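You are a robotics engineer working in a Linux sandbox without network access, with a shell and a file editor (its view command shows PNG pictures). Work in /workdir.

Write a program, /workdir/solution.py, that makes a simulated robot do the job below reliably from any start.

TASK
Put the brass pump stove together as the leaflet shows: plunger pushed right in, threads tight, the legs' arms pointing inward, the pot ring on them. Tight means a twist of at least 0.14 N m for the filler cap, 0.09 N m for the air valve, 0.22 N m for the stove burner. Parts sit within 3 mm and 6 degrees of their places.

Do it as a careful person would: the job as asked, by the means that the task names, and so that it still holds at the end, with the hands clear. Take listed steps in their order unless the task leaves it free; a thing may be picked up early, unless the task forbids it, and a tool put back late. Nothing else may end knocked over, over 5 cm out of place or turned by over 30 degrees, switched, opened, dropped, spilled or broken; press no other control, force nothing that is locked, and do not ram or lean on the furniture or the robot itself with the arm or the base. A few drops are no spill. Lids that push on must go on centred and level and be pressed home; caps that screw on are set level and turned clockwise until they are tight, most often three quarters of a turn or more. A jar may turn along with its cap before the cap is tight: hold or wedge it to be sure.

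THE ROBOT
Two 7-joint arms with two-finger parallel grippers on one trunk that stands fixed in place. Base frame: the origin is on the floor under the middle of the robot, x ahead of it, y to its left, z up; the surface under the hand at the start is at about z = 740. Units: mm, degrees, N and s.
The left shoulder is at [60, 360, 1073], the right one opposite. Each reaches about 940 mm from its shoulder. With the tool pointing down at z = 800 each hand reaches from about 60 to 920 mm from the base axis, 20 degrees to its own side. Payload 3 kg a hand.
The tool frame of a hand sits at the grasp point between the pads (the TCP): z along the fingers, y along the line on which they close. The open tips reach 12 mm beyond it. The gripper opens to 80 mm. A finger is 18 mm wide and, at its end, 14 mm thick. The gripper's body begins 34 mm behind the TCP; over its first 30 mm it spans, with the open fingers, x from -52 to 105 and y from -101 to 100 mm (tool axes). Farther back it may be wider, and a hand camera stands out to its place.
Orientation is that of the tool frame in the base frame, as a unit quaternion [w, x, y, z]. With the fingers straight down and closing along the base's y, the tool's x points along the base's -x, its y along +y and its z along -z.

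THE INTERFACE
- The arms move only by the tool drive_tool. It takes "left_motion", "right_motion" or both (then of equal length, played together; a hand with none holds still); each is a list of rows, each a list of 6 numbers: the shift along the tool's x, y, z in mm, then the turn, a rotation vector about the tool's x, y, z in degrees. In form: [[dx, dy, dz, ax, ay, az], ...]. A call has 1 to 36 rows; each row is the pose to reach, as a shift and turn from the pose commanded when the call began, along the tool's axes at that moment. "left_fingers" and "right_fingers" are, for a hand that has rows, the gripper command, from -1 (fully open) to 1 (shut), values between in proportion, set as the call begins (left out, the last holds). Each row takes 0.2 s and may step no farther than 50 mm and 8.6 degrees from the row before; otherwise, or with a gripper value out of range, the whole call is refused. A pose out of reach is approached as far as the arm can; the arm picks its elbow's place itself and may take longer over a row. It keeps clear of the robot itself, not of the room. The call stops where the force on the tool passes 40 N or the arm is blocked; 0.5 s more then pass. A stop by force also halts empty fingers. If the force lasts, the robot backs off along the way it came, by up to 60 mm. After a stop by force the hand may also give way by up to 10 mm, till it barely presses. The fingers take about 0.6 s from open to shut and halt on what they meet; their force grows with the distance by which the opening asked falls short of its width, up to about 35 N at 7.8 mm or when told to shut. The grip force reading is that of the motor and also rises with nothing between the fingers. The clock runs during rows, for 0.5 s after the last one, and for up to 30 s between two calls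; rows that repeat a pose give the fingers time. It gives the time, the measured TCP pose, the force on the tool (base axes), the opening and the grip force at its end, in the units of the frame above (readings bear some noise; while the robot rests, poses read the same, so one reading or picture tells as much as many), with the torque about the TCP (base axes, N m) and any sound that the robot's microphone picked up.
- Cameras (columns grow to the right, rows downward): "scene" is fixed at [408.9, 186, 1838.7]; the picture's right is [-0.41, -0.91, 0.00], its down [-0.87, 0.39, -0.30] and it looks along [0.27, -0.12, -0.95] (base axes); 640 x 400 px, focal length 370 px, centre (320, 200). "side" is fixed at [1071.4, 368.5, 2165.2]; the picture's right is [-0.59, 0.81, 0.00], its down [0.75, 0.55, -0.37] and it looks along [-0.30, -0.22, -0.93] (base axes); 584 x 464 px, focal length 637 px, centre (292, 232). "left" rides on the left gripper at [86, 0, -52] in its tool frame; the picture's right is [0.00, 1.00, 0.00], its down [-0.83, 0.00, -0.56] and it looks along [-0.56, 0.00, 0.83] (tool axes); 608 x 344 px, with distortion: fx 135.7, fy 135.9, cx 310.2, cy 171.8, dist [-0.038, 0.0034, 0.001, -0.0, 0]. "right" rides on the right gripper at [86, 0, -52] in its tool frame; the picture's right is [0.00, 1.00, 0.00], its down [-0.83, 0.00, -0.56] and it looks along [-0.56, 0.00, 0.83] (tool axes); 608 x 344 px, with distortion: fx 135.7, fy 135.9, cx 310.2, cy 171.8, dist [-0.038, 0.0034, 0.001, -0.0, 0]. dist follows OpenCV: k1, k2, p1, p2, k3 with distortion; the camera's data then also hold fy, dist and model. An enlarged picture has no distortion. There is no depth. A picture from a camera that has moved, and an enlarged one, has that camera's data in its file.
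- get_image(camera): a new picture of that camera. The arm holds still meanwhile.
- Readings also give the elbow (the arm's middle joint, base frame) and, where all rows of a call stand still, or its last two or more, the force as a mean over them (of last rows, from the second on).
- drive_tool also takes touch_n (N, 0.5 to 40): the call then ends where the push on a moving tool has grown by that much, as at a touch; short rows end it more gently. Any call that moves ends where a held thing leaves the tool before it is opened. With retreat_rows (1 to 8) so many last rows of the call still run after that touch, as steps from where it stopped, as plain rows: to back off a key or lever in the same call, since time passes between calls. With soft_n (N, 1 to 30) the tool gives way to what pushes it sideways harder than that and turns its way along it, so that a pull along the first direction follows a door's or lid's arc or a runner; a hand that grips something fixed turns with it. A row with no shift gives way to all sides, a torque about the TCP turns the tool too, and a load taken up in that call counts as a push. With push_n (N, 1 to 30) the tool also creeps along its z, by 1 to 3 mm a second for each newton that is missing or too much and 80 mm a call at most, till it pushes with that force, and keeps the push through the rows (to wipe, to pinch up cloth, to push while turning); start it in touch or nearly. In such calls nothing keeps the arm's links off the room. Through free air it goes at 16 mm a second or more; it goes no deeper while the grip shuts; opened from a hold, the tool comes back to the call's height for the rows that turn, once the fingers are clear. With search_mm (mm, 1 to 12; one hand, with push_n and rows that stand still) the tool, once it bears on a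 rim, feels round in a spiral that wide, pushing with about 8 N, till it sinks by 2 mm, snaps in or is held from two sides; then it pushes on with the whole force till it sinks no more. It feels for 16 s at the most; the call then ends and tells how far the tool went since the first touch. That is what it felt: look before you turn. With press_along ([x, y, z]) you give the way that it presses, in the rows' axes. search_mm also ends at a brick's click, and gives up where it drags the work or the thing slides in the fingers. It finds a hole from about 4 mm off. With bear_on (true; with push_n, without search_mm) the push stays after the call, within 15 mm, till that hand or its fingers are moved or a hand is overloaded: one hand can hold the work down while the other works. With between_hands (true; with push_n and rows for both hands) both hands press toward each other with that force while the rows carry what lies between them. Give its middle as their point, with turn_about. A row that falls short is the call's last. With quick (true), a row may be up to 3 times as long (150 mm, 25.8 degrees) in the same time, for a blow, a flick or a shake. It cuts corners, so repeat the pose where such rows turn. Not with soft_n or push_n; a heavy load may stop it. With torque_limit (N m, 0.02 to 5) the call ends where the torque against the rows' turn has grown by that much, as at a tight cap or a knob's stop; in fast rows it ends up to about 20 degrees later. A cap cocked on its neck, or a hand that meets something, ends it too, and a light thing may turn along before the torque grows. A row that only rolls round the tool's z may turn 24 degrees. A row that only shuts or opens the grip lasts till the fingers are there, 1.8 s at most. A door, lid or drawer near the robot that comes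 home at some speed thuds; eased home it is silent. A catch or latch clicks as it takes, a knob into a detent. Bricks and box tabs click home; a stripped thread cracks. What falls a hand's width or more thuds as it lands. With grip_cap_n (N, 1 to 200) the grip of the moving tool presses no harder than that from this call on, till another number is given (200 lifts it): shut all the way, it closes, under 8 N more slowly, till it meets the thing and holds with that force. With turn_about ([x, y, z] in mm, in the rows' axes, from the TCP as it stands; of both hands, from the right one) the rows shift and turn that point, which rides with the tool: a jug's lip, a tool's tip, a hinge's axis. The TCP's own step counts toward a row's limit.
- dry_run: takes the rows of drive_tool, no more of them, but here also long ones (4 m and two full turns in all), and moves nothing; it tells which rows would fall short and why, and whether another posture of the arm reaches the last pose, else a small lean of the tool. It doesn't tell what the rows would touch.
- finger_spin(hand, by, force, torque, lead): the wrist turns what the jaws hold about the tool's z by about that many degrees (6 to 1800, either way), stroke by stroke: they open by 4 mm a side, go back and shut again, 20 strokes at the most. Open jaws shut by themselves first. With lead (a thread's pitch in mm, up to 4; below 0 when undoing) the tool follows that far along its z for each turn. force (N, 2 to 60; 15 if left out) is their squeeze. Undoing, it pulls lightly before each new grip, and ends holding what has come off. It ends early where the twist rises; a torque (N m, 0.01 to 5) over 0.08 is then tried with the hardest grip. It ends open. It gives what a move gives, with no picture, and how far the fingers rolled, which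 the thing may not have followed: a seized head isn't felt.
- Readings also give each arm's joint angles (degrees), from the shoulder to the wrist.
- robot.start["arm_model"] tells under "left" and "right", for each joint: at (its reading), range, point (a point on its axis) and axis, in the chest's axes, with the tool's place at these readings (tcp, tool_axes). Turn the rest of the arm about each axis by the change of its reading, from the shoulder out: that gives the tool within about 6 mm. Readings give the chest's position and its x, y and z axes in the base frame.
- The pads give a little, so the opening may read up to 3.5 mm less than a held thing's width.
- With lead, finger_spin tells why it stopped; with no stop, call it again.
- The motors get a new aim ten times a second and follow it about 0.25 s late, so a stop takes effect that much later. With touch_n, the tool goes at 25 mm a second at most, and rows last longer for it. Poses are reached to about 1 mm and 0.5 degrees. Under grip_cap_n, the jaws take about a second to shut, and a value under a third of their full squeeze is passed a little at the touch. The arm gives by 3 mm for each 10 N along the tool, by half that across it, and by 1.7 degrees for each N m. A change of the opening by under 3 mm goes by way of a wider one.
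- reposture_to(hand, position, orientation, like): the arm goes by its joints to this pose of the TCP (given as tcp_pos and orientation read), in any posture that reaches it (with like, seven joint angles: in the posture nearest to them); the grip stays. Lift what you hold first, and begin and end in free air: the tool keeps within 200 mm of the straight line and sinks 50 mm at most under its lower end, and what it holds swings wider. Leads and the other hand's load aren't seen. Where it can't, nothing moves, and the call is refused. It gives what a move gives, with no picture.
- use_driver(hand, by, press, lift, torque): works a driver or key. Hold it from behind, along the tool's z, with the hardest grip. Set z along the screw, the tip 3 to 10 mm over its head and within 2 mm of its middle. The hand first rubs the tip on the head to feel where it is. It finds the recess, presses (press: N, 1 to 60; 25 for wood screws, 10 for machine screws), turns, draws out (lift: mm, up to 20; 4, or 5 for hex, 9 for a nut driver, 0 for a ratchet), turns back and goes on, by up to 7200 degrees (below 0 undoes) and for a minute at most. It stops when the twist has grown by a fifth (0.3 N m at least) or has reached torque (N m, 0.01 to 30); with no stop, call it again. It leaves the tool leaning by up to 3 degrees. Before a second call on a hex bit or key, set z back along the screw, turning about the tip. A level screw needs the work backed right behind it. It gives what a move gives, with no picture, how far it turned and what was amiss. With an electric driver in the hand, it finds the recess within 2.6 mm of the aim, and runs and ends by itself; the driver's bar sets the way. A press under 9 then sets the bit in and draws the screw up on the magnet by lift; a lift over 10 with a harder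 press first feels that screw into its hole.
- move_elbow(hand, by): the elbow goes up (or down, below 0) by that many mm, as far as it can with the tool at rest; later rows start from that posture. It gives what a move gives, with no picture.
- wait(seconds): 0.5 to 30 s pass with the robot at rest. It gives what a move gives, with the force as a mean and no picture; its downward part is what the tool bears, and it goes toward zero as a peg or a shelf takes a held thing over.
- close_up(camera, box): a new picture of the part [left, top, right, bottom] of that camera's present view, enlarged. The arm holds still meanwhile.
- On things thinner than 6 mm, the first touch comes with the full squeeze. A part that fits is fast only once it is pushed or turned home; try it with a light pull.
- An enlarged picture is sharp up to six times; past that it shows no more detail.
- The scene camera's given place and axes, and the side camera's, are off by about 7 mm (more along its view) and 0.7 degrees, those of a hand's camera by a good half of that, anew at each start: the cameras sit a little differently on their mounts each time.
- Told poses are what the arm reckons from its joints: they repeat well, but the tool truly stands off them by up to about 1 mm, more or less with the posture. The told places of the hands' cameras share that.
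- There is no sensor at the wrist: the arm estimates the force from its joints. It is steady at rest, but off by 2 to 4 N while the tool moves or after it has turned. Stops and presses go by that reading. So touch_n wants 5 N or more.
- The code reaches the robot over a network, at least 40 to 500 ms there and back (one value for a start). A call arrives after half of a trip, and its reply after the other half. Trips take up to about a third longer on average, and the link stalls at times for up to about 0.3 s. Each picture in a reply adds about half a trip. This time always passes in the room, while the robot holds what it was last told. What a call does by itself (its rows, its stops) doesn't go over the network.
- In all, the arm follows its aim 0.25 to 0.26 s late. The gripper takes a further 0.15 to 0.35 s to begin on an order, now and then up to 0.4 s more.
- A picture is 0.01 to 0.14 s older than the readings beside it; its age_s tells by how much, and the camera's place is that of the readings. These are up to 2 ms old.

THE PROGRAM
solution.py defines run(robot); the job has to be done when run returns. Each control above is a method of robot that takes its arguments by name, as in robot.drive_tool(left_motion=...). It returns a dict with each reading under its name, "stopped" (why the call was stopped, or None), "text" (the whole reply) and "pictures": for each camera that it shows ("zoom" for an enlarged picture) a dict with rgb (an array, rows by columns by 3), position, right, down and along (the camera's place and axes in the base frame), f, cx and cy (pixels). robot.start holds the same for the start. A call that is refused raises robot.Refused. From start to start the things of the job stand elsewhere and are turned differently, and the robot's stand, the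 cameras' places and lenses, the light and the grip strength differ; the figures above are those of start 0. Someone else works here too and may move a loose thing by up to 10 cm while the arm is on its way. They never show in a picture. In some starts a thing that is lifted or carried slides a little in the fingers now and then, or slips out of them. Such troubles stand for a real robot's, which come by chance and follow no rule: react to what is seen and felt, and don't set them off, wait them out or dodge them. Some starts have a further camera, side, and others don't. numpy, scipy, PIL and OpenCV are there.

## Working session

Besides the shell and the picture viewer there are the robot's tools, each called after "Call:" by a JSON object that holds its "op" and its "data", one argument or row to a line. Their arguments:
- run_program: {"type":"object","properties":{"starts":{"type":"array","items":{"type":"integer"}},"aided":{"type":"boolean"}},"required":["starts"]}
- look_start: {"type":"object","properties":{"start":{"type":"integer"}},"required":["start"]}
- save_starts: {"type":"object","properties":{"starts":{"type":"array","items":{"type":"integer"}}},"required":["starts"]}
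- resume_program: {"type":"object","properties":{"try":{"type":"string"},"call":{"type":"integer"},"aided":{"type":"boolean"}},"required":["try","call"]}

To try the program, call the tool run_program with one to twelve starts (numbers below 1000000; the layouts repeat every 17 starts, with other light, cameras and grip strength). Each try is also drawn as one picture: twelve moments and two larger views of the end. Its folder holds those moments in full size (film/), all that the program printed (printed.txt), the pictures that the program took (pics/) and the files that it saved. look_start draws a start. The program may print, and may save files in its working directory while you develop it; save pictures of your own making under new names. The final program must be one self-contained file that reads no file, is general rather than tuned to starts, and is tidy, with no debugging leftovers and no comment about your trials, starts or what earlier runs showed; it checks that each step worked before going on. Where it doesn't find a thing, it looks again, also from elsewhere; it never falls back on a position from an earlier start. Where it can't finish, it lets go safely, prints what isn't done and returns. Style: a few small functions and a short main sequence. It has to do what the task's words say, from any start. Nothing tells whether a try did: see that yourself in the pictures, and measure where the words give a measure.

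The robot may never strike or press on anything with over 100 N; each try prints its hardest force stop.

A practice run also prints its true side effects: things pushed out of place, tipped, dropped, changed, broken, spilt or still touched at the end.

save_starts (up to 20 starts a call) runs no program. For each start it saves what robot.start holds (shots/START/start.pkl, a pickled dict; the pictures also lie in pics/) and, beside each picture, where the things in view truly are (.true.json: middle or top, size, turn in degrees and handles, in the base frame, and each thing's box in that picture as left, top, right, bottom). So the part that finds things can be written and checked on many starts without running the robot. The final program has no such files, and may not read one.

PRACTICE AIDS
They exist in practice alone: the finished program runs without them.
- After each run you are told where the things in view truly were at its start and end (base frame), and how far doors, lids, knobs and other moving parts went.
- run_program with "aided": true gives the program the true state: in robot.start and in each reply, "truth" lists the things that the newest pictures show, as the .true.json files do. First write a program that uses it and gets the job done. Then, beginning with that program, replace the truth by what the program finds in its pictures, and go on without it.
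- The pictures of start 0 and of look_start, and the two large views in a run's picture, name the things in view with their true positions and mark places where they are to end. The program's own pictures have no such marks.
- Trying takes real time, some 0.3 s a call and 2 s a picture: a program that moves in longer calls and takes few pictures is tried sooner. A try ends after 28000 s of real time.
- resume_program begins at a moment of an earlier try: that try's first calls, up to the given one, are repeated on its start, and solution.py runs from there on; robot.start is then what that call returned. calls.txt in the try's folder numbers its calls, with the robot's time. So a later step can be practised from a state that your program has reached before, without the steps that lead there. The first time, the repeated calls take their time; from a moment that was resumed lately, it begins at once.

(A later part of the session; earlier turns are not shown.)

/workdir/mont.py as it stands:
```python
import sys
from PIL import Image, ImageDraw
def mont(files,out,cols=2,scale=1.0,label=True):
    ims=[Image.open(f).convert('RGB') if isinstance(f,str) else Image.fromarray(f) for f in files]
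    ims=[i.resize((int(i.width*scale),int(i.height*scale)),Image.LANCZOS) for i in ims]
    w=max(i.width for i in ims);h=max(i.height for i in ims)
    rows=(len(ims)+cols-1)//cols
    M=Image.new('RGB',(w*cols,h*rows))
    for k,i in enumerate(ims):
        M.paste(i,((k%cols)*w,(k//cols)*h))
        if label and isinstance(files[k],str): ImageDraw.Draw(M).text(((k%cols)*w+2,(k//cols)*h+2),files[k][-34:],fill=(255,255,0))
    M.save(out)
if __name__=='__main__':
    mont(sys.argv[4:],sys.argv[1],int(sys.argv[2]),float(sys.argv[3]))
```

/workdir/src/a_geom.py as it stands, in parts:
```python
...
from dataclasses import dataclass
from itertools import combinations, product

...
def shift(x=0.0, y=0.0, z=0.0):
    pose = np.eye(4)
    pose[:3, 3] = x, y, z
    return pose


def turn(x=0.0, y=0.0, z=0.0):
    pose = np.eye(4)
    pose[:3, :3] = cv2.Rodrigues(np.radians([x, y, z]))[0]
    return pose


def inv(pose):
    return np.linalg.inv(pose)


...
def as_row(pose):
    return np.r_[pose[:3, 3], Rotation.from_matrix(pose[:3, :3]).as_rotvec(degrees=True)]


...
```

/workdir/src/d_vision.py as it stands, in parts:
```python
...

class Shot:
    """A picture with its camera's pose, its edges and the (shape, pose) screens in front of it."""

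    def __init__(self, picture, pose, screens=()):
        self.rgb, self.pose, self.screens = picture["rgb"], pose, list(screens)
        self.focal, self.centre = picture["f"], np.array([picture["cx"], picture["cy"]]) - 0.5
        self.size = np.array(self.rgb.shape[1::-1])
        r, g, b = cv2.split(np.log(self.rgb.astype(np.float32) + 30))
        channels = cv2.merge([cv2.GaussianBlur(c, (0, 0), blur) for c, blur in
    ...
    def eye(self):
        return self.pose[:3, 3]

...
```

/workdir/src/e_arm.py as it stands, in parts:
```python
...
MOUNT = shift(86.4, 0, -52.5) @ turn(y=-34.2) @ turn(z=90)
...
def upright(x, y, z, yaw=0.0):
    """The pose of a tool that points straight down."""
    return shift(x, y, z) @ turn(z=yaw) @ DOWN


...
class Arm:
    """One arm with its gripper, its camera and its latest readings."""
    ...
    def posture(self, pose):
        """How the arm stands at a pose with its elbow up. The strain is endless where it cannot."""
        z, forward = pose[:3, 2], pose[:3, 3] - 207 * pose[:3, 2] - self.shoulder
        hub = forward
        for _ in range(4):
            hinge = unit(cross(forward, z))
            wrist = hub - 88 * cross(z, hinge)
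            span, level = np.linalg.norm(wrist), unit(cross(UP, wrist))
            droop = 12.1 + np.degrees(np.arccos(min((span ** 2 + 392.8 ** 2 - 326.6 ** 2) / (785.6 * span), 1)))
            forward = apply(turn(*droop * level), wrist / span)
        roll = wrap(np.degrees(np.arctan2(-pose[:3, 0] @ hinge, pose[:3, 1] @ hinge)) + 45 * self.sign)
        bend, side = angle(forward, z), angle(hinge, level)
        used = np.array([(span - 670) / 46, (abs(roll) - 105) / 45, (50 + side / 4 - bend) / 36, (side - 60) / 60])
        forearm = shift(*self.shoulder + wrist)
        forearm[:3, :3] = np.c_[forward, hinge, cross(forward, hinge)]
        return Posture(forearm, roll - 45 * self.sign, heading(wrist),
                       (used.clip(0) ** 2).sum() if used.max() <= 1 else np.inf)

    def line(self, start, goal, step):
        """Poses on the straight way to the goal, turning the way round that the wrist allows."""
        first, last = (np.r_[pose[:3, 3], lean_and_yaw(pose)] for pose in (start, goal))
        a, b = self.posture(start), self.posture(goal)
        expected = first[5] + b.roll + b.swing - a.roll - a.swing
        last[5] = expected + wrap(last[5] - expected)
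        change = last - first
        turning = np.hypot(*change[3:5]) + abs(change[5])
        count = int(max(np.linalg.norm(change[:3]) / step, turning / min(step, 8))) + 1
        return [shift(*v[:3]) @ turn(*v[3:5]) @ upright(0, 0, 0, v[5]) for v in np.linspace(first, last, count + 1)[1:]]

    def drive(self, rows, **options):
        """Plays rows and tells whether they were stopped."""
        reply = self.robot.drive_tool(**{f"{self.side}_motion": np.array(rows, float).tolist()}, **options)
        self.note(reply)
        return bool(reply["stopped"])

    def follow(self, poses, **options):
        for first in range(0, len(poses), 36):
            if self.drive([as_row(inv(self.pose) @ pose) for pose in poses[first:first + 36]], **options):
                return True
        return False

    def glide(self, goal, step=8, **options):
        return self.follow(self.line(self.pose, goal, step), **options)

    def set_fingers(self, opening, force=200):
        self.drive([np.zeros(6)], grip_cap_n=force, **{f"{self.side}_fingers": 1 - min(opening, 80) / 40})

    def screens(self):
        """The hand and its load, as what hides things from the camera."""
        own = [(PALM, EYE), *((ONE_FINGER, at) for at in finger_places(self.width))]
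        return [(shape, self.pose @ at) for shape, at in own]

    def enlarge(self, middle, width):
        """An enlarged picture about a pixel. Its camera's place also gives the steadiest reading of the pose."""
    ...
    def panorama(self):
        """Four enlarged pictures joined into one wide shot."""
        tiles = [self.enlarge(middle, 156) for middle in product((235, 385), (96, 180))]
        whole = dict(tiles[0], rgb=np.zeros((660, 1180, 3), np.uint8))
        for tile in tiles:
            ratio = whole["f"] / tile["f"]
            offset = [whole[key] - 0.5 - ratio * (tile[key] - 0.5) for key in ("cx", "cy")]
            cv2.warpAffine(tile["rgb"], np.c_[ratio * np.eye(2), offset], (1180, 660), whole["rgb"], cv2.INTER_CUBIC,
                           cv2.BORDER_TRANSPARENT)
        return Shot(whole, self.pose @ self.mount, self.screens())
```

Call:
{"op": "run_program", "data": {
  "starts": [11],
  "aided": true
}}

```text
start 11: the program ran to its end; ended at 47 s after 68 calls; force stops 0; side effects: none; picture: runs/019_start11/film.png
truly, at the start (base frame, mm): brass stove tank middle [705.0, -2.0, 798.0], turned -3.0 degrees; pump plunger middle [651.0, -256.0, 773.0], turned -180.0 degrees; spirit dish middle [585.0, 286.0, 746.0], turned -112.0 degrees; flame ring middle [801.0, -150.0, 761.0], turned 100.0 degrees; flame spreader middle [928.0, -228.0, 748.0], turned -72.0 degrees; stove leg middle [824.0, -230.0, 838.0], turned 0.0 degrees; stove leg middle [824.0, -290.0, 838.0], turned 0.0 degrees; stove leg middle [824.0, -350.0, 838.0], turned 0.0 degrees; pot ring middle [865.0, 207.0, 756.0], turned -86.0 degrees; filler cap middle [591.0, 434.0, 751.0], turned -84.0 degrees; air valve middle [873.0, 65.0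, 754.0], turned 14.0 degrees; stove burner middle [775.0, -402.0, 774.0], turned -162.0 degrees; burner board middle [745.0, -250.0, 761.0], turned -90.0 degrees; grate board middle [777.0, 331.0, 752.0], turned -88.0 degrees
truly, at the end (base frame, mm): brass stove tank middle [705.0, -2.0, 798.0], turned -3.0 degrees; pump plunger middle [651.0, -256.0, 773.0], turned -180.0 degrees; spirit dish middle [585.0, 286.0, 746.0], turned -112.0 degrees; flame ring middle [801.0, -150.0, 761.0], turned 100.0 degrees; flame spreader middle [928.0, -228.0, 748.0], turned -72.0 degrees; stove leg middle [824.0, -230.0, 838.0], turned 0.0 degrees; stove leg middle [824.0, -290.0, 838.0], turned 0.0 degrees; stove leg middle [824.0, -350.0, 838.0], turned 0.0 degrees; pot ring middle [865.0, 207.0, 756.0], turned -86.0 degrees; filler cap middle [591.0, 434.0, 751.0], turned -84.0 degrees; air valve middle [873.0, 65.0, 754.0], turned 14.0 degrees; stove burner middle [775.0, -402.0, 774.0], turned -162.0 degrees; burner board middle [745.0, -250.0, 761.0], turned -90.0 degrees
[928 228 756] 35 715 -180 2.1 left hand would fall short: row 27 (row 27: the arm is stretched; short by 18.0 mm and 260.0 degrees; another posture of the arm reaches the last pose)
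[928 228 756] 40 711 -180 inf left hand would fall short: row 28 (row 28: the arm is stretched; short by 18.0 mm and 254.0 degrees; another posture of the arm reaches the last pose)
[938 219 795] 35 716 -180 inf left hand would fall short: row 28 (row 28: the arm is stretched; short by 18.0 mm and 267.0 degrees; another posture of the arm reaches the last pose)
[938 219 795] 45 708 -180 inf left hand would fall short: row 29 (row 29: the arm is stretched; short by 16.0 mm and 259.0 degrees; another posture of the arm reaches the last pose)
[901 246 756] 20 712 0 0.9 every row is in reach
[901 246 756] 25 702 0 0.9 every row is in reach
[850 360 756] 0 711 0 0.8 every row is in reach
[858 360 756] 0 719 0 inf every row is in reach
[ 928 -228  756] 35 715 180 2.1 every row is in reach
[ 928 -228  756] 40 711 180 inf every row is in reach
[ 938 -219  795] 35 716 180 inf every row is in reach
[ 938 -219  795] 45 708 180 inf every row is in reach
[ 901 -246  756] 20 712 0 0.9 every row is in reach
[ 901 -246  756] 25 702 0 0.9 every row is in reach
[ 850 -360  756] 0 711 0 0.8 every row is in reach
[ 858 -360  756] 0 719 0 inf every row is in reach
```

```bash
cd /workdir && python3 -c "
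import pickle,numpy as np
from mont import mont
L=pickle.load(open('runs/019_start11/log.pkl','rb'))
print([(p['f'],p['cx'],p['cy'],p['width']) for p in L[:3]])
ims=[p['rgb'][::-1,::-1].copy() for p in L if p['tag']=='pan']
mont([ims[i] for i in (0,2,5,7)],'v/a.png',2,0.7)
"
```

```text
[(480.6, np.float64(591.5), np.float64(458.2), 79.9), (360.1, 304.4, 89.2, 79.9), (480.6, np.float64(591.5), np.float64(458.2), 79.9)]
```

View /workdir/v/a.png

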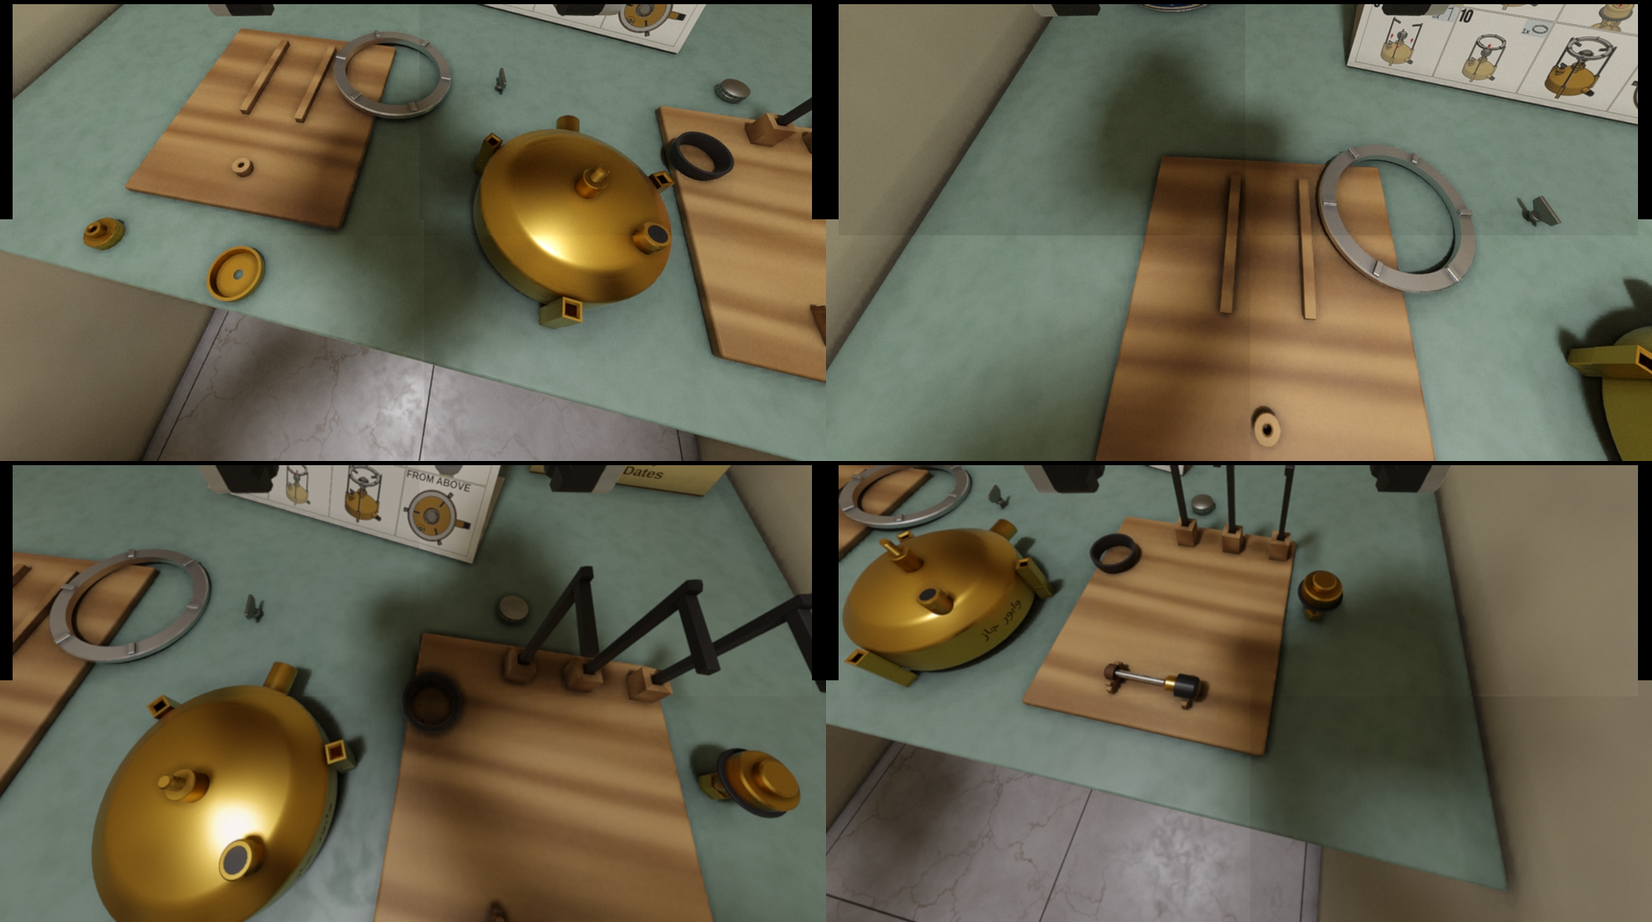

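```bash
cd /workdir && python3 - <<'EOF'
s=open('src/e_arm.py').read()
old=s[s.index("        tiles = [self.enlarge"):]
new='''        tiles = [self.enlarge(middle, 156) for middle in product((235, 385), (96, 180))]
        return Shot(joined(tiles, (1140, 650)), self.pose @ self.mount, self.screens())


'''
s=s.replace(old,new)
old=s[s.index("    def follow("):s.index("    def glide(")]
new='''    def follow(self, poses, **options):
        """Goes through the poses, in as few calls as may be, and tells whether it was stopped."""
        while poses:
            rows = (as_row(inv(self.pose) @ pose) for pose in poses[:36])
            rows = list(takewhile(lambda row: np.linalg.norm(row[3:]) < 150, rows))
            if self.drive(rows, **options):
                return True
            poses = poses[len(rows):]
        return False

'''
s=s.replace(old,new).replace("(50 + side / 4 - bend) / 36","(45 + side / 3 - bend) / 40").replace("min(step, 8)","min(step, 7)")
open('src/e_arm.py','w').write(s)
s=open('src/a_geom.py').read().replace("combinations, product","combinations, product, takewhile");open('src/a_geom.py','w').write(s)
s=open('src/d_vision.py').read()
s=s.replace('''class Shot:''','''def joined(tiles, size):
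    """Overlapping pictures from one camera pose as a single picture of even brightness."""
    whole = dict(tiles[0], cx=size[0] / 2)
    total, weight = np.zeros((*size[::-1], 3), np.float32), np.full((*size[::-1], 1), 1e-6, np.float32)
    for tile in tiles:
        ratio = whole["f"] / tile["f"]
        warp = np.c_[ratio * np.eye(2), [whole[key] - 0.5 - ratio * (tile[key] - 0.5) for key in ("cx", "cy")]]
        inward = ndimage.distance_transform_cdt(ndimage.binary_erosion(np.ones(tile["rgb"].shape[:2]), iterations=2))
        layers = cv2.warpAffine(np.dstack([tile["rgb"], inward]).astype(np.float32), warp, size, flags=cv2.INTER_CUBIC)
        rgb, inward = layers[..., :3], layers[..., 3:].clip(0)
        shared = ((inward > 1) & (weight > 1))[..., 0]
        gain = (total / weight)[shared].mean(0) / rgb[shared].mean(0) if shared.any() else 1
        total, weight = total + gain * rgb * inward, weight + inward
    return dict(whole, rgb=(total / weight).clip(0, 255).round().astype(np.uint8))


class Shot:''')
open('src/d_vision.py','w').write(s)
EOF
cat > dev/e7.py <<'EOF'
def run(robot):
    import pickle
    arms=[Arm(robot,s) for s in('left','right')];L=[]
    for a,o in(arms,arms[::-1]):
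        o.glide(o.home,45)
        for x,y,yaw,lean in((550,110,-12,0),(710,130,-10,12),(720,350,8,12),(550,360,10,0)):
            a.glide(upright(x,a.sign*y,1080,a.sign*yaw)@turn(y=-lean)@shift(*-MOUNT[:3,3]),45)
            s=a.panorama();L.append(dict(side=a.side,tag='pan',rgb=s.rgb,f=s.focal,cx=s.centre[0]+.5,cy=s.centre[1]+.5,tool=a.pose,width=a.width))
            if y>300:L.append(dict(a.enlarge((310,236),180),side=a.side,tag='fing',tool=a.pose,width=a.width))
            r=robot.close_up(camera=a.side,box=[200,140,420,264]);L.append(dict(r['pictures']['zoom'],side=a.side,tag='cal',tool=a.pose,width=a.width,truth=r.get('truth')))
    pickle.dump(L,open('log.pkl','wb'))
EOF
cat src/a_geom.py src/b_shape.py src/d_vision.py src/e_arm.py dev/e7.py > solution.py
```

```text
(no output)
```

Call:
{"op": "run_program", "data": {
  "starts": [0,2,3,4,5,7,8,9,11,12,14,16],
  "aided": true
}}

```text
start 0: the program ran to its end; ended at 35 s after 54 calls; force stops 0; side effects: none; picture: runs/020_start0/film.png
truly, at the start (base frame, mm): brass stove tank middle [867.0, 7.0, 798.0], turned -66.0 degrees; pump plunger middle [651.0, -306.0, 773.0], turned -180.0 degrees; spirit dish middle [664.0, -95.0, 746.0], turned -141.0 degrees; flame ring middle [730.0, -300.0, 761.0], turned -90.0 degrees; flame spreader middle [740.0, -218.0, 760.0], turned 99.0 degrees; stove leg middle [824.0, -280.0, 838.0], turned 0.0 degrees; stove leg middle [824.0, -340.0, 838.0], turned 0.0 degrees; stove leg middle [824.0, -400.0, 838.0], turned 0.0 degrees; pot ring middle [810.0, 305.0, 768.0], turned -101.0 degrees; filler cap middle [689.0, 467.0, 756.0], turned -123.0 degrees; air valve middle [710.0, 51.0, 754.0], turned 109.0 degrees; stove burner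 middle [598.0, 10.0, 774.0], turned 166.0 degrees; burner board middle [745.0, -300.0, 761.0], turned -90.0 degrees; grate board middle [766.0, 313.0, 752.0], turned -101.0 degrees
truly, at the end (base frame, mm): brass stove tank middle [867.0, 7.0, 798.0], turned -66.0 degrees; pump plunger middle [651.0, -306.0, 773.0], turned -180.0 degrees; spirit dish middle [664.0, -95.0, 746.0], turned -141.0 degrees; flame ring middle [730.0, -300.0, 761.0], turned -90.0 degrees; flame spreader middle [740.0, -218.0, 760.0], turned 99.0 degrees; stove leg middle [824.0, -280.0, 838.0], turned 0.0 degrees; stove leg middle [824.0, -340.0, 838.0], turned 0.0 degrees; stove leg middle [824.0, -400.0, 838.0], turned 0.0 degrees; pot ring middle [810.0, 305.0, 768.0], turned -101.0 degrees; filler cap middle [689.0, 467.0, 756.0], turned -123.0 degrees; air valve middle [710.0, 51.0, 754.0], turned 109.0 degrees; stove burner middle [598.0, 10.0, 774.0], turned 166.0 degrees; burner board middle [745.0, -300.0, 761.0], turned -90.0 degrees

start 2: the program ran to its end; ended at 30 s after 54 calls; force stops 0; side effects: none; picture: runs/020_start2/film.png
truly, at the start (base frame, mm): brass stove tank middle [776.0, 10.0, 798.0], turned 86.0 degrees; pump plunger middle [663.0, -333.0, 773.0], turned -170.0 degrees; spirit dish middle [603.0, 270.0, 746.0], turned 17.0 degrees; flame ring middle [741.0, -314.0, 761.0], turned -80.0 degrees; flame spreader middle [901.0, -246.0, 748.0], turned 51.0 degrees; stove leg middle [830.0, -279.0, 838.0], turned 10.0 degrees; stove leg middle [840.0, -338.0, 838.0], turned 10.0 degrees; stove leg middle [850.0, -397.0, 838.0], turned 10.0 degrees; pot ring middle [810.0, 280.0, 768.0], turned -90.0 degrees; filler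 cap middle [676.0, 445.0, 751.0], turned -17.0 degrees; air valve middle [921.0, 236.0, 754.0], turned -84.0 degrees; stove burner middle [627.0, 12.0, 774.0], turned 105.0 degrees; grate board middle [765.0, 280.0, 752.0], turned -90.0 degrees; burner board middle [755.0, -311.0, 761.0], turned -80.0 degrees
truly, at the end (base frame, mm): brass stove tank middle [776.0, 10.0, 798.0], turned 86.0 degrees; pump plunger middle [663.0, -333.0, 773.0], turned -170.0 degrees; spirit dish middle [603.0, 270.0, 746.0], turned 17.0 degrees; flame ring middle [741.0, -314.0, 761.0], turned -80.0 degrees; flame spreader middle [901.0, -246.0, 748.0], turned 51.0 degrees; stove leg middle [830.0, -279.0, 838.0], turned 10.0 degrees; stove leg middle [840.0, -338.0, 838.0], turned 10.0 degrees; stove leg middle [850.0, -397.0, 838.0], turned 10.0 degrees; pot ring middle [810.0, 280.0, 768.0], turned -90.0 degrees; filler cap middle [676.0, 445.0, 751.0], turned -17.0 degrees; air valve middle [921.0, 236.0, 754.0], turned -84.0 degrees; stove burner middle [627.0, 12.0, 774.0], turned 105.0 degrees; burner board middle [755.0, -311.0, 761.0], turned -80.0 degrees

start 3: the program ran to its end; ended at 47 s after 54 calls; force stops 0; side effects: none; picture: runs/020_start3/film.png
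truly, at the start (base frame, mm): brass stove tank middle [811.0, 85.0, 798.0], turned 16.0 degrees; pump plunger middle [651.0, -206.0, 773.0], turned -180.0 degrees; spirit dish middle [589.0, 448.0, 746.0], turned 162.0 degrees; flame ring middle [739.0, -217.0, 761.0], turned -1.0 degrees; flame spreader middle [687.0, -360.0, 748.0], turned 146.0 degrees; stove leg middle [824.0, -180.0, 838.0], turned 0.0 degrees; stove leg middle [824.0, -240.0, 838.0], turned 0.0 degrees; stove leg middle [824.0, -300.0, 838.0], turned 0.0 degrees; pot ring middle [823.0, 357.0, 768.0], turned -87.0 degrees; filler cap middle [889.0, 226.0, 757.0], turned -2.0 degrees; air valve middle [568.0, 380.0, 754.0], turned 116.0 degrees; stove burner middle [794.0, -373.0, 774.0], turned 145.0 degrees; burner board middle [745.0, -200.0, 761.0], turned -90.0 degrees; grate board middle [778.0, 354.0, 752.0], turned -87.0 degrees
truly, at the end (base frame, mm): brass stove tank middle [811.0, 85.0, 798.0], turned 16.0 degrees; pump plunger middle [651.0, -206.0, 773.0], turned -180.0 degrees; spirit dish middle [589.0, 448.0, 746.0], turned 162.0 degrees; flame ring middle [739.0, -217.0, 761.0], turned -1.0 degrees; flame spreader middle [687.0, -360.0, 748.0], turned 146.0 degrees; stove leg middle [824.0, -180.0, 838.0], turned 0.0 degrees; stove leg middle [824.0, -240.0, 838.0], turned 0.0 degrees; stove leg middle [824.0, -300.0, 838.0], turned 0.0 degrees; pot ring middle [823.0, 357.0, 768.0], turned -87.0 degrees; filler cap middle [889.0, 226.0, 757.0], turned -2.0 degrees; air valve middle [568.0, 380.0, 754.0], turned 116.0 degrees; stove burner middle [794.0, -373.0, 774.0], turned 145.0 degrees; burner board middle [745.0, -200.0, 761.0], turned -90.0 degrees

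start 4: the program ran to its end; ended at 29 s after 54 calls; force stops 0; side effects: none; picture: runs/020_start4/film.png
truly, at the start (base frame, mm): brass stove tank middle [701.0, 39.0, 798.0], turned 138.0 degrees; pump plunger middle [651.0, -255.0, 773.0], turned -180.0 degrees; spirit dish middle [645.0, 437.0, 758.0], turned 170.0 degrees; flame ring middle [730.0, -250.0, 761.0], turned -90.0 degrees; flame spreader middle [600.0, -160.0, 755.0], turned -70.0 degrees; stove leg middle [824.0, -230.0, 838.0], turned 0.0 degrees; stove leg middle [824.0, -290.0, 838.0], turned 0.0 degrees; stove leg middle [824.0, -350.0, 838.0], turned 0.0 degrees; pot ring middle [799.0, 352.0, 768.0], turned -92.0 degrees; filler cap middle [803.0, 233.0, 763.0], turned 133.0 degrees; air valve middle [921.0, 293.0, 754.0], turned 151.0 degrees; stove burner middle [877.0, -149.0, 786.0], turned -157.0 degrees; burner board middle [745.0, -250.0, 761.0], turned -90.0 degrees
truly, at the end (base frame, mm): brass stove tank middle [701.0, 39.0, 798.0], turned 138.0 degrees; pump plunger middle [651.0, -255.0, 773.0], turned -180.0 degrees; spirit dish middle [645.0, 437.0, 758.0], turned 170.0 degrees; flame ring middle [730.0, -250.0, 761.0], turned -90.0 degrees; flame spreader middle [600.0, -160.0, 755.0], turned -70.0 degrees; stove leg middle [824.0, -230.0, 838.0], turned 0.0 degrees; stove leg middle [824.0, -290.0, 838.0], turned 0.0 degrees; stove leg middle [824.0, -350.0, 838.0], turned 0.0 degrees; pot ring middle [799.0, 352.0, 768.0], turned -92.0 degrees; filler cap middle [803.0, 233.0, 763.0], turned 133.0 degrees; air valve middle [921.0, 293.0, 754.0], turned 151.0 degrees; stove burner middle [877.0, -149.0, 786.0], turned -157.0 degrees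; burner board middle [745.0, -250.0, 761.0], turned -90.0 degrees

start 5: the program ran to its end; ended at 26 s after 54 calls; force stops 0; side effects: none; picture: runs/020_start5/film.png
truly, at the start (base frame, mm): brass stove tank middle [866.0, -7.0, 798.0], turned -78.0 degrees; pump plunger middle [653.0, -304.0, 773.0], turned -175.0 degrees; spirit dish middle [618.0, 251.0, 753.0], turned -165.0 degrees; flame ring middle [707.0, -201.0, 761.0], turned -36.0 degrees; flame spreader middle [692.0, -62.0, 748.0], turned 132.0 degrees; stove leg middle [824.0, -265.0, 838.0], turned 5.0 degrees; stove leg middle [829.0, -325.0, 838.0], turned 5.0 degrees; stove leg middle [834.0, -385.0, 838.0], turned 5.0 degrees; pot ring middle [810.0, 280.0, 768.0], turned -90.0 degrees; filler cap middle [595.0, 373.0, 751.0], turned -52.0 degrees; air valve middle [752.0, 431.0, 754.0], turned 79.0 degrees; stove burner middle [659.0, 1.0, 760.0], turned -147.0 degrees; burner board middle [747.0, -291.0, 761.0], turned -85.0 degrees
truly, at the end (base frame, mm): brass stove tank middle [866.0, -7.0, 798.0], turned -78.0 degrees; pump plunger middle [653.0, -304.0, 773.0], turned -175.0 degrees; spirit dish middle [618.0, 251.0, 753.0], turned -165.0 degrees; flame ring middle [707.0, -201.0, 761.0], turned -36.0 degrees; flame spreader middle [692.0, -62.0, 748.0], turned 132.0 degrees; stove leg middle [824.0, -265.0, 838.0], turned 5.0 degrees; stove leg middle [829.0, -325.0, 838.0], turned 5.0 degrees; stove leg middle [834.0, -385.0, 838.0], turned 5.0 degrees; pot ring middle [810.0, 280.0, 768.0], turned -90.0 degrees; filler cap middle [595.0, 373.0, 751.0], turned -52.0 degrees; air valve middle [752.0, 431.0, 754.0], turned 79.0 degrees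; stove burner middle [659.0, 1.0, 760.0], turned -147.0 degrees; burner board middle [747.0, -291.0, 761.0], turned -85.0 degrees

start 7: the program ran to its end; ended at 51 s after 54 calls; force stops 0; side effects: none; picture: runs/020_start7/film.png
truly, at the start (base frame, mm): brass stove tank middle [865.0, 10.0, 798.0], turned -90.0 degrees; pump plunger middle [649.0, -307.0, 773.0], turned -178.0 degrees; spirit dish middle [633.0, 99.0, 746.0], turned 39.0 degrees; flame ring middle [728.0, -299.0, 761.0], turned -88.0 degrees; flame spreader middle [660.0, -77.0, 748.0], turned 142.0 degrees; stove leg middle [822.0, -276.0, 838.0], turned 2.0 degrees; stove leg middle [823.0, -336.0, 838.0], turned 2.0 degrees; stove leg middle [825.0, -396.0, 838.0], turned 2.0 degrees; pot ring middle [799.0, 288.0, 768.0], turned -90.0 degrees; filler cap middle [760.0, 155.0, 757.0], turned 71.0 degrees; air valve middle [572.0, 221.0, 754.0], turned 66.0 degrees; stove burner middle [733.0, -97.0, 774.0], turned -152.0 degrees; grate board middle [754.0, 288.0, 752.0], turned -90.0 degrees; burner board middle [743.0, -298.0, 761.0], turned -88.0 degrees
truly, at the end (base frame, mm): brass stove tank middle [865.0, 10.0, 798.0], turned -90.0 degrees; pump plunger middle [649.0, -307.0, 773.0], turned -178.0 degrees; spirit dish middle [633.0, 99.0, 746.0], turned 39.0 degrees; flame ring middle [728.0, -299.0, 761.0], turned -88.0 degrees; flame spreader middle [660.0, -77.0, 748.0], turned 142.0 degrees; stove leg middle [822.0, -276.0, 838.0], turned 2.0 degrees; stove leg middle [823.0, -336.0, 838.0], turned 2.0 degrees; stove leg middle [825.0, -396.0, 838.0], turned 2.0 degrees; pot ring middle [799.0, 288.0, 768.0], turned -90.0 degrees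; filler cap middle [760.0, 155.0, 757.0], turned 71.0 degrees; air valve middle [572.0, 221.0, 754.0], turned 66.0 degrees; stove burner middle [733.0, -97.0, 774.0], turned -152.0 degrees; burner board middle [743.0, -298.0, 761.0], turned -88.0 degrees

start 8: the program ran to its end; ended at 34 s after 54 calls; force stops 0; side effects: none; picture: runs/020_start8/film.png
truly, at the start (base frame, mm): brass stove tank middle [884.0, 28.0, 798.0], turned -100.0 degrees; pump plunger middle [651.0, -256.0, 773.0], turned -180.0 degrees; spirit dish middle [714.0, 517.0, 746.0], turned -44.0 degrees; flame ring middle [733.0, -203.0, 761.0], turned -105.0 degrees; flame spreader middle [585.0, -91.0, 748.0], turned -121.0 degrees; stove leg middle [824.0, -230.0, 838.0], turned 0.0 degrees; stove leg middle [824.0, -290.0, 838.0], turned 0.0 degrees; stove leg middle [824.0, -350.0, 838.0], turned 0.0 degrees; pot ring middle [792.0, 362.0, 768.0], turned -96.0 degrees; filler cap middle [653.0, 244.0, 757.0], turned -73.0 degrees; air valve middle [651.0, 452.0, 766.0], turned 50.0 degrees; stove burner middle [728.0, 6.0, 774.0], turned -120.0 degrees; burner board middle [745.0, -250.0, 761.0], turned -90.0 degrees; grate board middle [748.0, 367.0, 752.0], turned -96.0 degrees
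truly, at the end (base frame, mm): brass stove tank middle [884.0, 28.0, 798.0], turned -100.0 degrees; pump plunger middle [651.0, -256.0, 773.0], turned -180.0 degrees; spirit dish middle [714.0, 517.0, 746.0], turned -44.0 degrees; flame ring middle [733.0, -203.0, 761.0], turned -105.0 degrees; flame spreader middle [585.0, -91.0, 748.0], turned -121.0 degrees; stove leg middle [824.0, -230.0, 838.0], turned 0.0 degrees; stove leg middle [824.0, -290.0, 838.0], turned 0.0 degrees; stove leg middle [824.0, -350.0, 838.0], turned 0.0 degrees; pot ring middle [792.0, 362.0, 768.0], turned -96.0 degrees; filler cap middle [653.0, 244.0, 757.0], turned -73.0 degrees; air valve middle [651.0, 452.0, 766.0], turned 50.0 degrees; stove burner middle [728.0, 6.0, 774.0], turned -120.0 degrees; burner board middle [745.0, -250.0, 761.0], turned -90.0 degrees

start 9: the program ran to its end; ended at 43 s after 54 calls; force stops 0; side effects: none; picture: runs/020_start9/film.png
truly, at the start (base frame, mm): brass stove tank middle [850.0, -20.0, 798.0], turned 31.0 degrees; pump plunger middle [651.0, -306.0, 773.0], turned -180.0 degrees; spirit dish middle [630.0, -37.0, 746.0], turned -118.0 degrees; flame ring middle [747.0, -222.0, 761.0], turned 115.0 degrees; flame spreader middle [731.0, -470.0, 748.0], turned -36.0 degrees; stove leg middle [824.0, -280.0, 838.0], turned 0.0 degrees; stove leg middle [824.0, -340.0, 838.0], turned 0.0 degrees; stove leg middle [824.0, -400.0, 838.0], turned 0.0 degrees; pot ring middle [773.0, 267.0, 768.0], turned -93.0 degrees; filler cap middle [664.0, 440.0, 751.0], turned -123.0 degrees; air valve middle [703.0, 138.0, 754.0], turned -144.0 degrees; stove burner middle [680.0, -483.0, 760.0], turned 172.0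 degrees; grate board middle [728.0, 270.0, 752.0], turned -93.0 degrees; burner board middle [745.0, -300.0, 761.0], turned -90.0 degrees
truly, at the end (base frame, mm): brass stove tank middle [850.0, -20.0, 798.0], turned 31.0 degrees; pump plunger middle [651.0, -306.0, 773.0], turned -180.0 degrees; spirit dish middle [630.0, -37.0, 746.0], turned -118.0 degrees; flame ring middle [747.0, -222.0, 761.0], turned 115.0 degrees; flame spreader middle [731.0, -470.0, 748.0], turned -36.0 degrees; stove leg middle [824.0, -280.0, 838.0], turned 0.0 degrees; stove leg middle [824.0, -340.0, 838.0], turned 0.0 degrees; stove leg middle [824.0, -400.0, 838.0], turned 0.0 degrees; pot ring middle [773.0, 267.0, 768.0], turned -93.0 degrees; filler cap middle [664.0, 440.0, 751.0], turned -123.0 degrees; air valve middle [703.0, 138.0, 754.0], turned -144.0 degrees; stove burner middle [680.0, -483.0, 760.0], turned 172.0 degrees; burner board middle [745.0, -300.0, 761.0], turned -90.0 degrees

start 11: the program ran to its end; ended at 43 s after 54 calls; force stops 0; side effects: none; picture: runs/020_start11/film.png
truly, at the start (base frame, mm): brass stove tank middle [705.0, -2.0, 798.0], turned -3.0 degrees; pump plunger middle [651.0, -256.0, 773.0], turned -180.0 degrees; spirit dish middle [585.0, 286.0, 746.0], turned -112.0 degrees; flame ring middle [801.0, -150.0, 761.0], turned 100.0 degrees; flame spreader middle [928.0, -228.0, 748.0], turned -72.0 degrees; stove leg middle [824.0, -230.0, 838.0], turned 0.0 degrees; stove leg middle [824.0, -290.0, 838.0], turned 0.0 degrees; stove leg middle [824.0, -350.0, 838.0], turned 0.0 degrees; pot ring middle [865.0, 207.0, 756.0], turned -86.0 degrees; filler cap middle [591.0, 434.0, 751.0],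 turned -84.0 degrees; air valve middle [873.0, 65.0, 754.0], turned 14.0 degrees; stove burner middle [775.0, -402.0, 774.0], turned -162.0 degrees; burner board middle [745.0, -250.0, 761.0], turned -90.0 degrees; grate board middle [777.0, 331.0, 752.0], turned -88.0 degrees
truly, at the end (base frame, mm): brass stove tank middle [705.0, -2.0, 798.0], turned -3.0 degrees; pump plunger middle [651.0, -256.0, 773.0], turned -180.0 degrees; spirit dish middle [585.0, 286.0, 746.0], turned -112.0 degrees; flame ring middle [801.0, -150.0, 761.0], turned 100.0 degrees; flame spreader middle [928.0, -228.0, 748.0], turned -72.0 degrees; stove leg middle [824.0, -230.0, 838.0], turned 0.0 degrees; stove leg middle [824.0, -290.0, 838.0], turned 0.0 degrees; stove leg middle [824.0, -350.0, 838.0], turned 0.0 degrees; pot ring middle [865.0, 207.0, 756.0], turned -86.0 degrees; filler cap middle [591.0, 434.0, 751.0], turned -84.0 degrees; air valve middle [873.0, 65.0, 754.0], turned 14.0 degrees; stove burner middle [775.0, -402.0, 774.0], turned -162.0 degrees; burner board middle [745.0, -250.0, 761.0], turned -90.0 degrees

start 12: the program ran to its end; ended at 49 s after 54 calls; force stops 0; side effects: none; picture: runs/020_start12/film.png
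truly, at the start (base frame, mm): brass stove tank middle [790.0, -69.0, 798.0], turned 179.0 degrees; pump plunger middle [651.0, -306.0, 773.0], turned -180.0 degrees; spirit dish middle [638.0, -40.0, 746.0], turned 133.0 degrees; flame ring middle [721.0, -214.0, 761.0], turned -161.0 degrees; flame spreader middle [713.0, -451.0, 748.0], turned 118.0 degrees; stove leg middle [824.0, -280.0, 838.0], turned 0.0 degrees; stove leg middle [824.0, -340.0, 838.0], turned 0.0 degrees; stove leg middle [824.0, -400.0, 838.0], turned 0.0 degrees; pot ring middle [830.0, 156.0, 758.0], turned 165.0 degrees; filler cap middle [692.0, 447.0, 751.0], turned -60.0 degrees; air valve middle [704.0, 212.0, 766.0], turned -22.0 degrees; stove burner middle [635.0, -88.0, 774.0], turned -108.0 degrees; burner board middle [745.0, -300.0, 761.0], turned -90.0 degrees; grate board middle [761.0, 281.0, 752.0], turned -89.0 degrees
truly, at the end (base frame, mm): brass stove tank middle [790.0, -69.0, 798.0], turned 179.0 degrees; pump plunger middle [651.0, -306.0, 773.0], turned -180.0 degrees; spirit dish middle [638.0, -40.0, 746.0], turned 133.0 degrees; flame ring middle [721.0, -214.0, 761.0], turned -161.0 degrees; flame spreader middle [713.0, -451.0, 748.0], turned 118.0 degrees; stove leg middle [824.0, -280.0, 838.0], turned 0.0 degrees; stove leg middle [824.0, -340.0, 838.0], turned 0.0 degrees; stove leg middle [824.0, -400.0, 838.0], turned 0.0 degrees; pot ring middle [830.0, 156.0, 758.0], turned 165.0 degrees; filler cap middle [692.0, 447.0, 751.0], turned -60.0 degrees; air valve middle [704.0, 212.0, 766.0], turned -22.0 degrees; stove burner middle [635.0, -88.0, 774.0], turned -108.0 degrees; burner board middle [745.0, -300.0, 761.0], turned -90.0 degrees

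start 14: the program ran to its end; ended at 46 s after 54 calls; force stops 0; side effects: none; picture: runs/020_start14/film.png
truly, at the start (base frame, mm): brass stove tank middle [766.0, 48.0, 798.0], turned 138.0 degrees; pump plunger middle [653.0, -274.0, 773.0], turned -178.0 degrees; spirit dish middle [780.0, 456.0, 758.0], turned -92.0 degrees; flame ring middle [773.0, -152.0, 761.0], turned -73.0 degrees; flame spreader middle [563.0, -313.0, 748.0], turned -77.0 degrees; stove leg middle [826.0, -244.0, 838.0], turned 1.0 degrees; stove leg middle [827.0, -304.0, 838.0], turned 1.0 degrees; stove leg middle [829.0, -364.0, 838.0], turned 1.0 degrees; pot ring middle [815.0, 334.0, 768.0], turned -94.0 degrees; filler cap middle [621.0, 328.0, 757.0], turned 159.0 degrees; air valve middle [590.0, 441.0, 754.0], turned -77.0 degrees; stove burner middle [938.0, -219.0, 774.0], turned -134.0 degrees; grate board middle [771.0, 337.0, 752.0], turned -94.0 degrees; burner board middle [747.0, -266.0, 761.0], turned -89.0 degrees
truly, at the end (base frame, mm): brass stove tank middle [766.0, 48.0, 798.0], turned 138.0 degrees; pump plunger middle [653.0, -274.0, 773.0], turned -178.0 degrees; spirit dish middle [780.0, 456.0, 758.0], turned -92.0 degrees; flame ring middle [773.0, -152.0, 761.0], turned -73.0 degrees; flame spreader middle [563.0, -313.0, 748.0], turned -77.0 degrees; stove leg middle [826.0, -244.0, 838.0], turned 1.0 degrees; stove leg middle [827.0, -304.0, 838.0], turned 1.0 degrees; stove leg middle [829.0, -364.0, 838.0], turned 1.0 degrees; pot ring middle [815.0, 334.0, 768.0], turned -94.0 degrees; filler cap middle [621.0, 328.0, 757.0], turned 159.0 degrees; air valve middle [590.0, 441.0, 754.0], turned -77.0 degrees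; stove burner middle [938.0, -219.0, 774.0], turned -134.0 degrees; burner board middle [747.0, -266.0, 761.0], turned -89.0 degrees

start 16: the program ran to its end; ended at 47 s after 54 calls; force stops 0; side effects: none; picture: runs/020_start16/film.png
truly, at the start (base frame, mm): brass stove tank middle [800.0, -11.0, 798.0], turned 20.0 degrees; pump plunger middle [664.0, -311.0, 773.0], turned 174.0 degrees; spirit dish middle [620.0, 193.0, 758.0], turned 38.0 degrees; flame ring middle [744.0, -313.0, 761.0], turned -96.0 degrees; flame spreader middle [817.0, -483.0, 748.0], turned -92.0 degrees; stove leg middle [839.0, -302.0, 838.0], turned -6.0 degrees; stove leg middle [833.0, -362.0, 838.0], turned -6.0 degrees; stove leg middle [827.0, -422.0, 838.0], turned -6.0 degrees; pot ring middle [802.0, 262.0, 768.0], turned -97.0 degrees; filler cap middle [691.0, 440.0, 751.0], turned 48.0 degrees; air valve middle [573.0, 88.0, 754.0], turned 65.0 degrees; stove burner middle [667.0, -415.0, 786.0], turned 79.0 degrees; grate board middle [757.0, 268.0, 752.0], turned -97.0 degrees; burner board middle [758.0, -315.0, 761.0], turned -96.0 degrees
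truly, at the end (base frame, mm): brass stove tank middle [800.0, -11.0, 798.0], turned 20.0 degrees; pump plunger middle [664.0, -311.0, 773.0], turned 174.0 degrees; spirit dish middle [620.0, 193.0, 758.0], turned 38.0 degrees; flame ring middle [744.0, -313.0, 761.0], turned -96.0 degrees; flame spreader middle [817.0, -483.0, 748.0], turned -92.0 degrees; stove leg middle [839.0, -302.0, 838.0], turned -6.0 degrees; stove leg middle [833.0, -362.0, 838.0], turned -6.0 degrees; stove leg middle [827.0, -422.0, 838.0], turned -6.0 degrees; pot ring middle [802.0, 262.0, 768.0], turned -97.0 degrees; filler cap middle [691.0, 440.0, 751.0], turned 48.0 degrees; air valve middle [573.0, 88.0, 754.0], turned 65.0 degrees; stove burner middle [667.0, -415.0, 786.0], turned 79.0 degrees; burner board middle [758.0, -315.0, 761.0], turned -96.0 degrees
```

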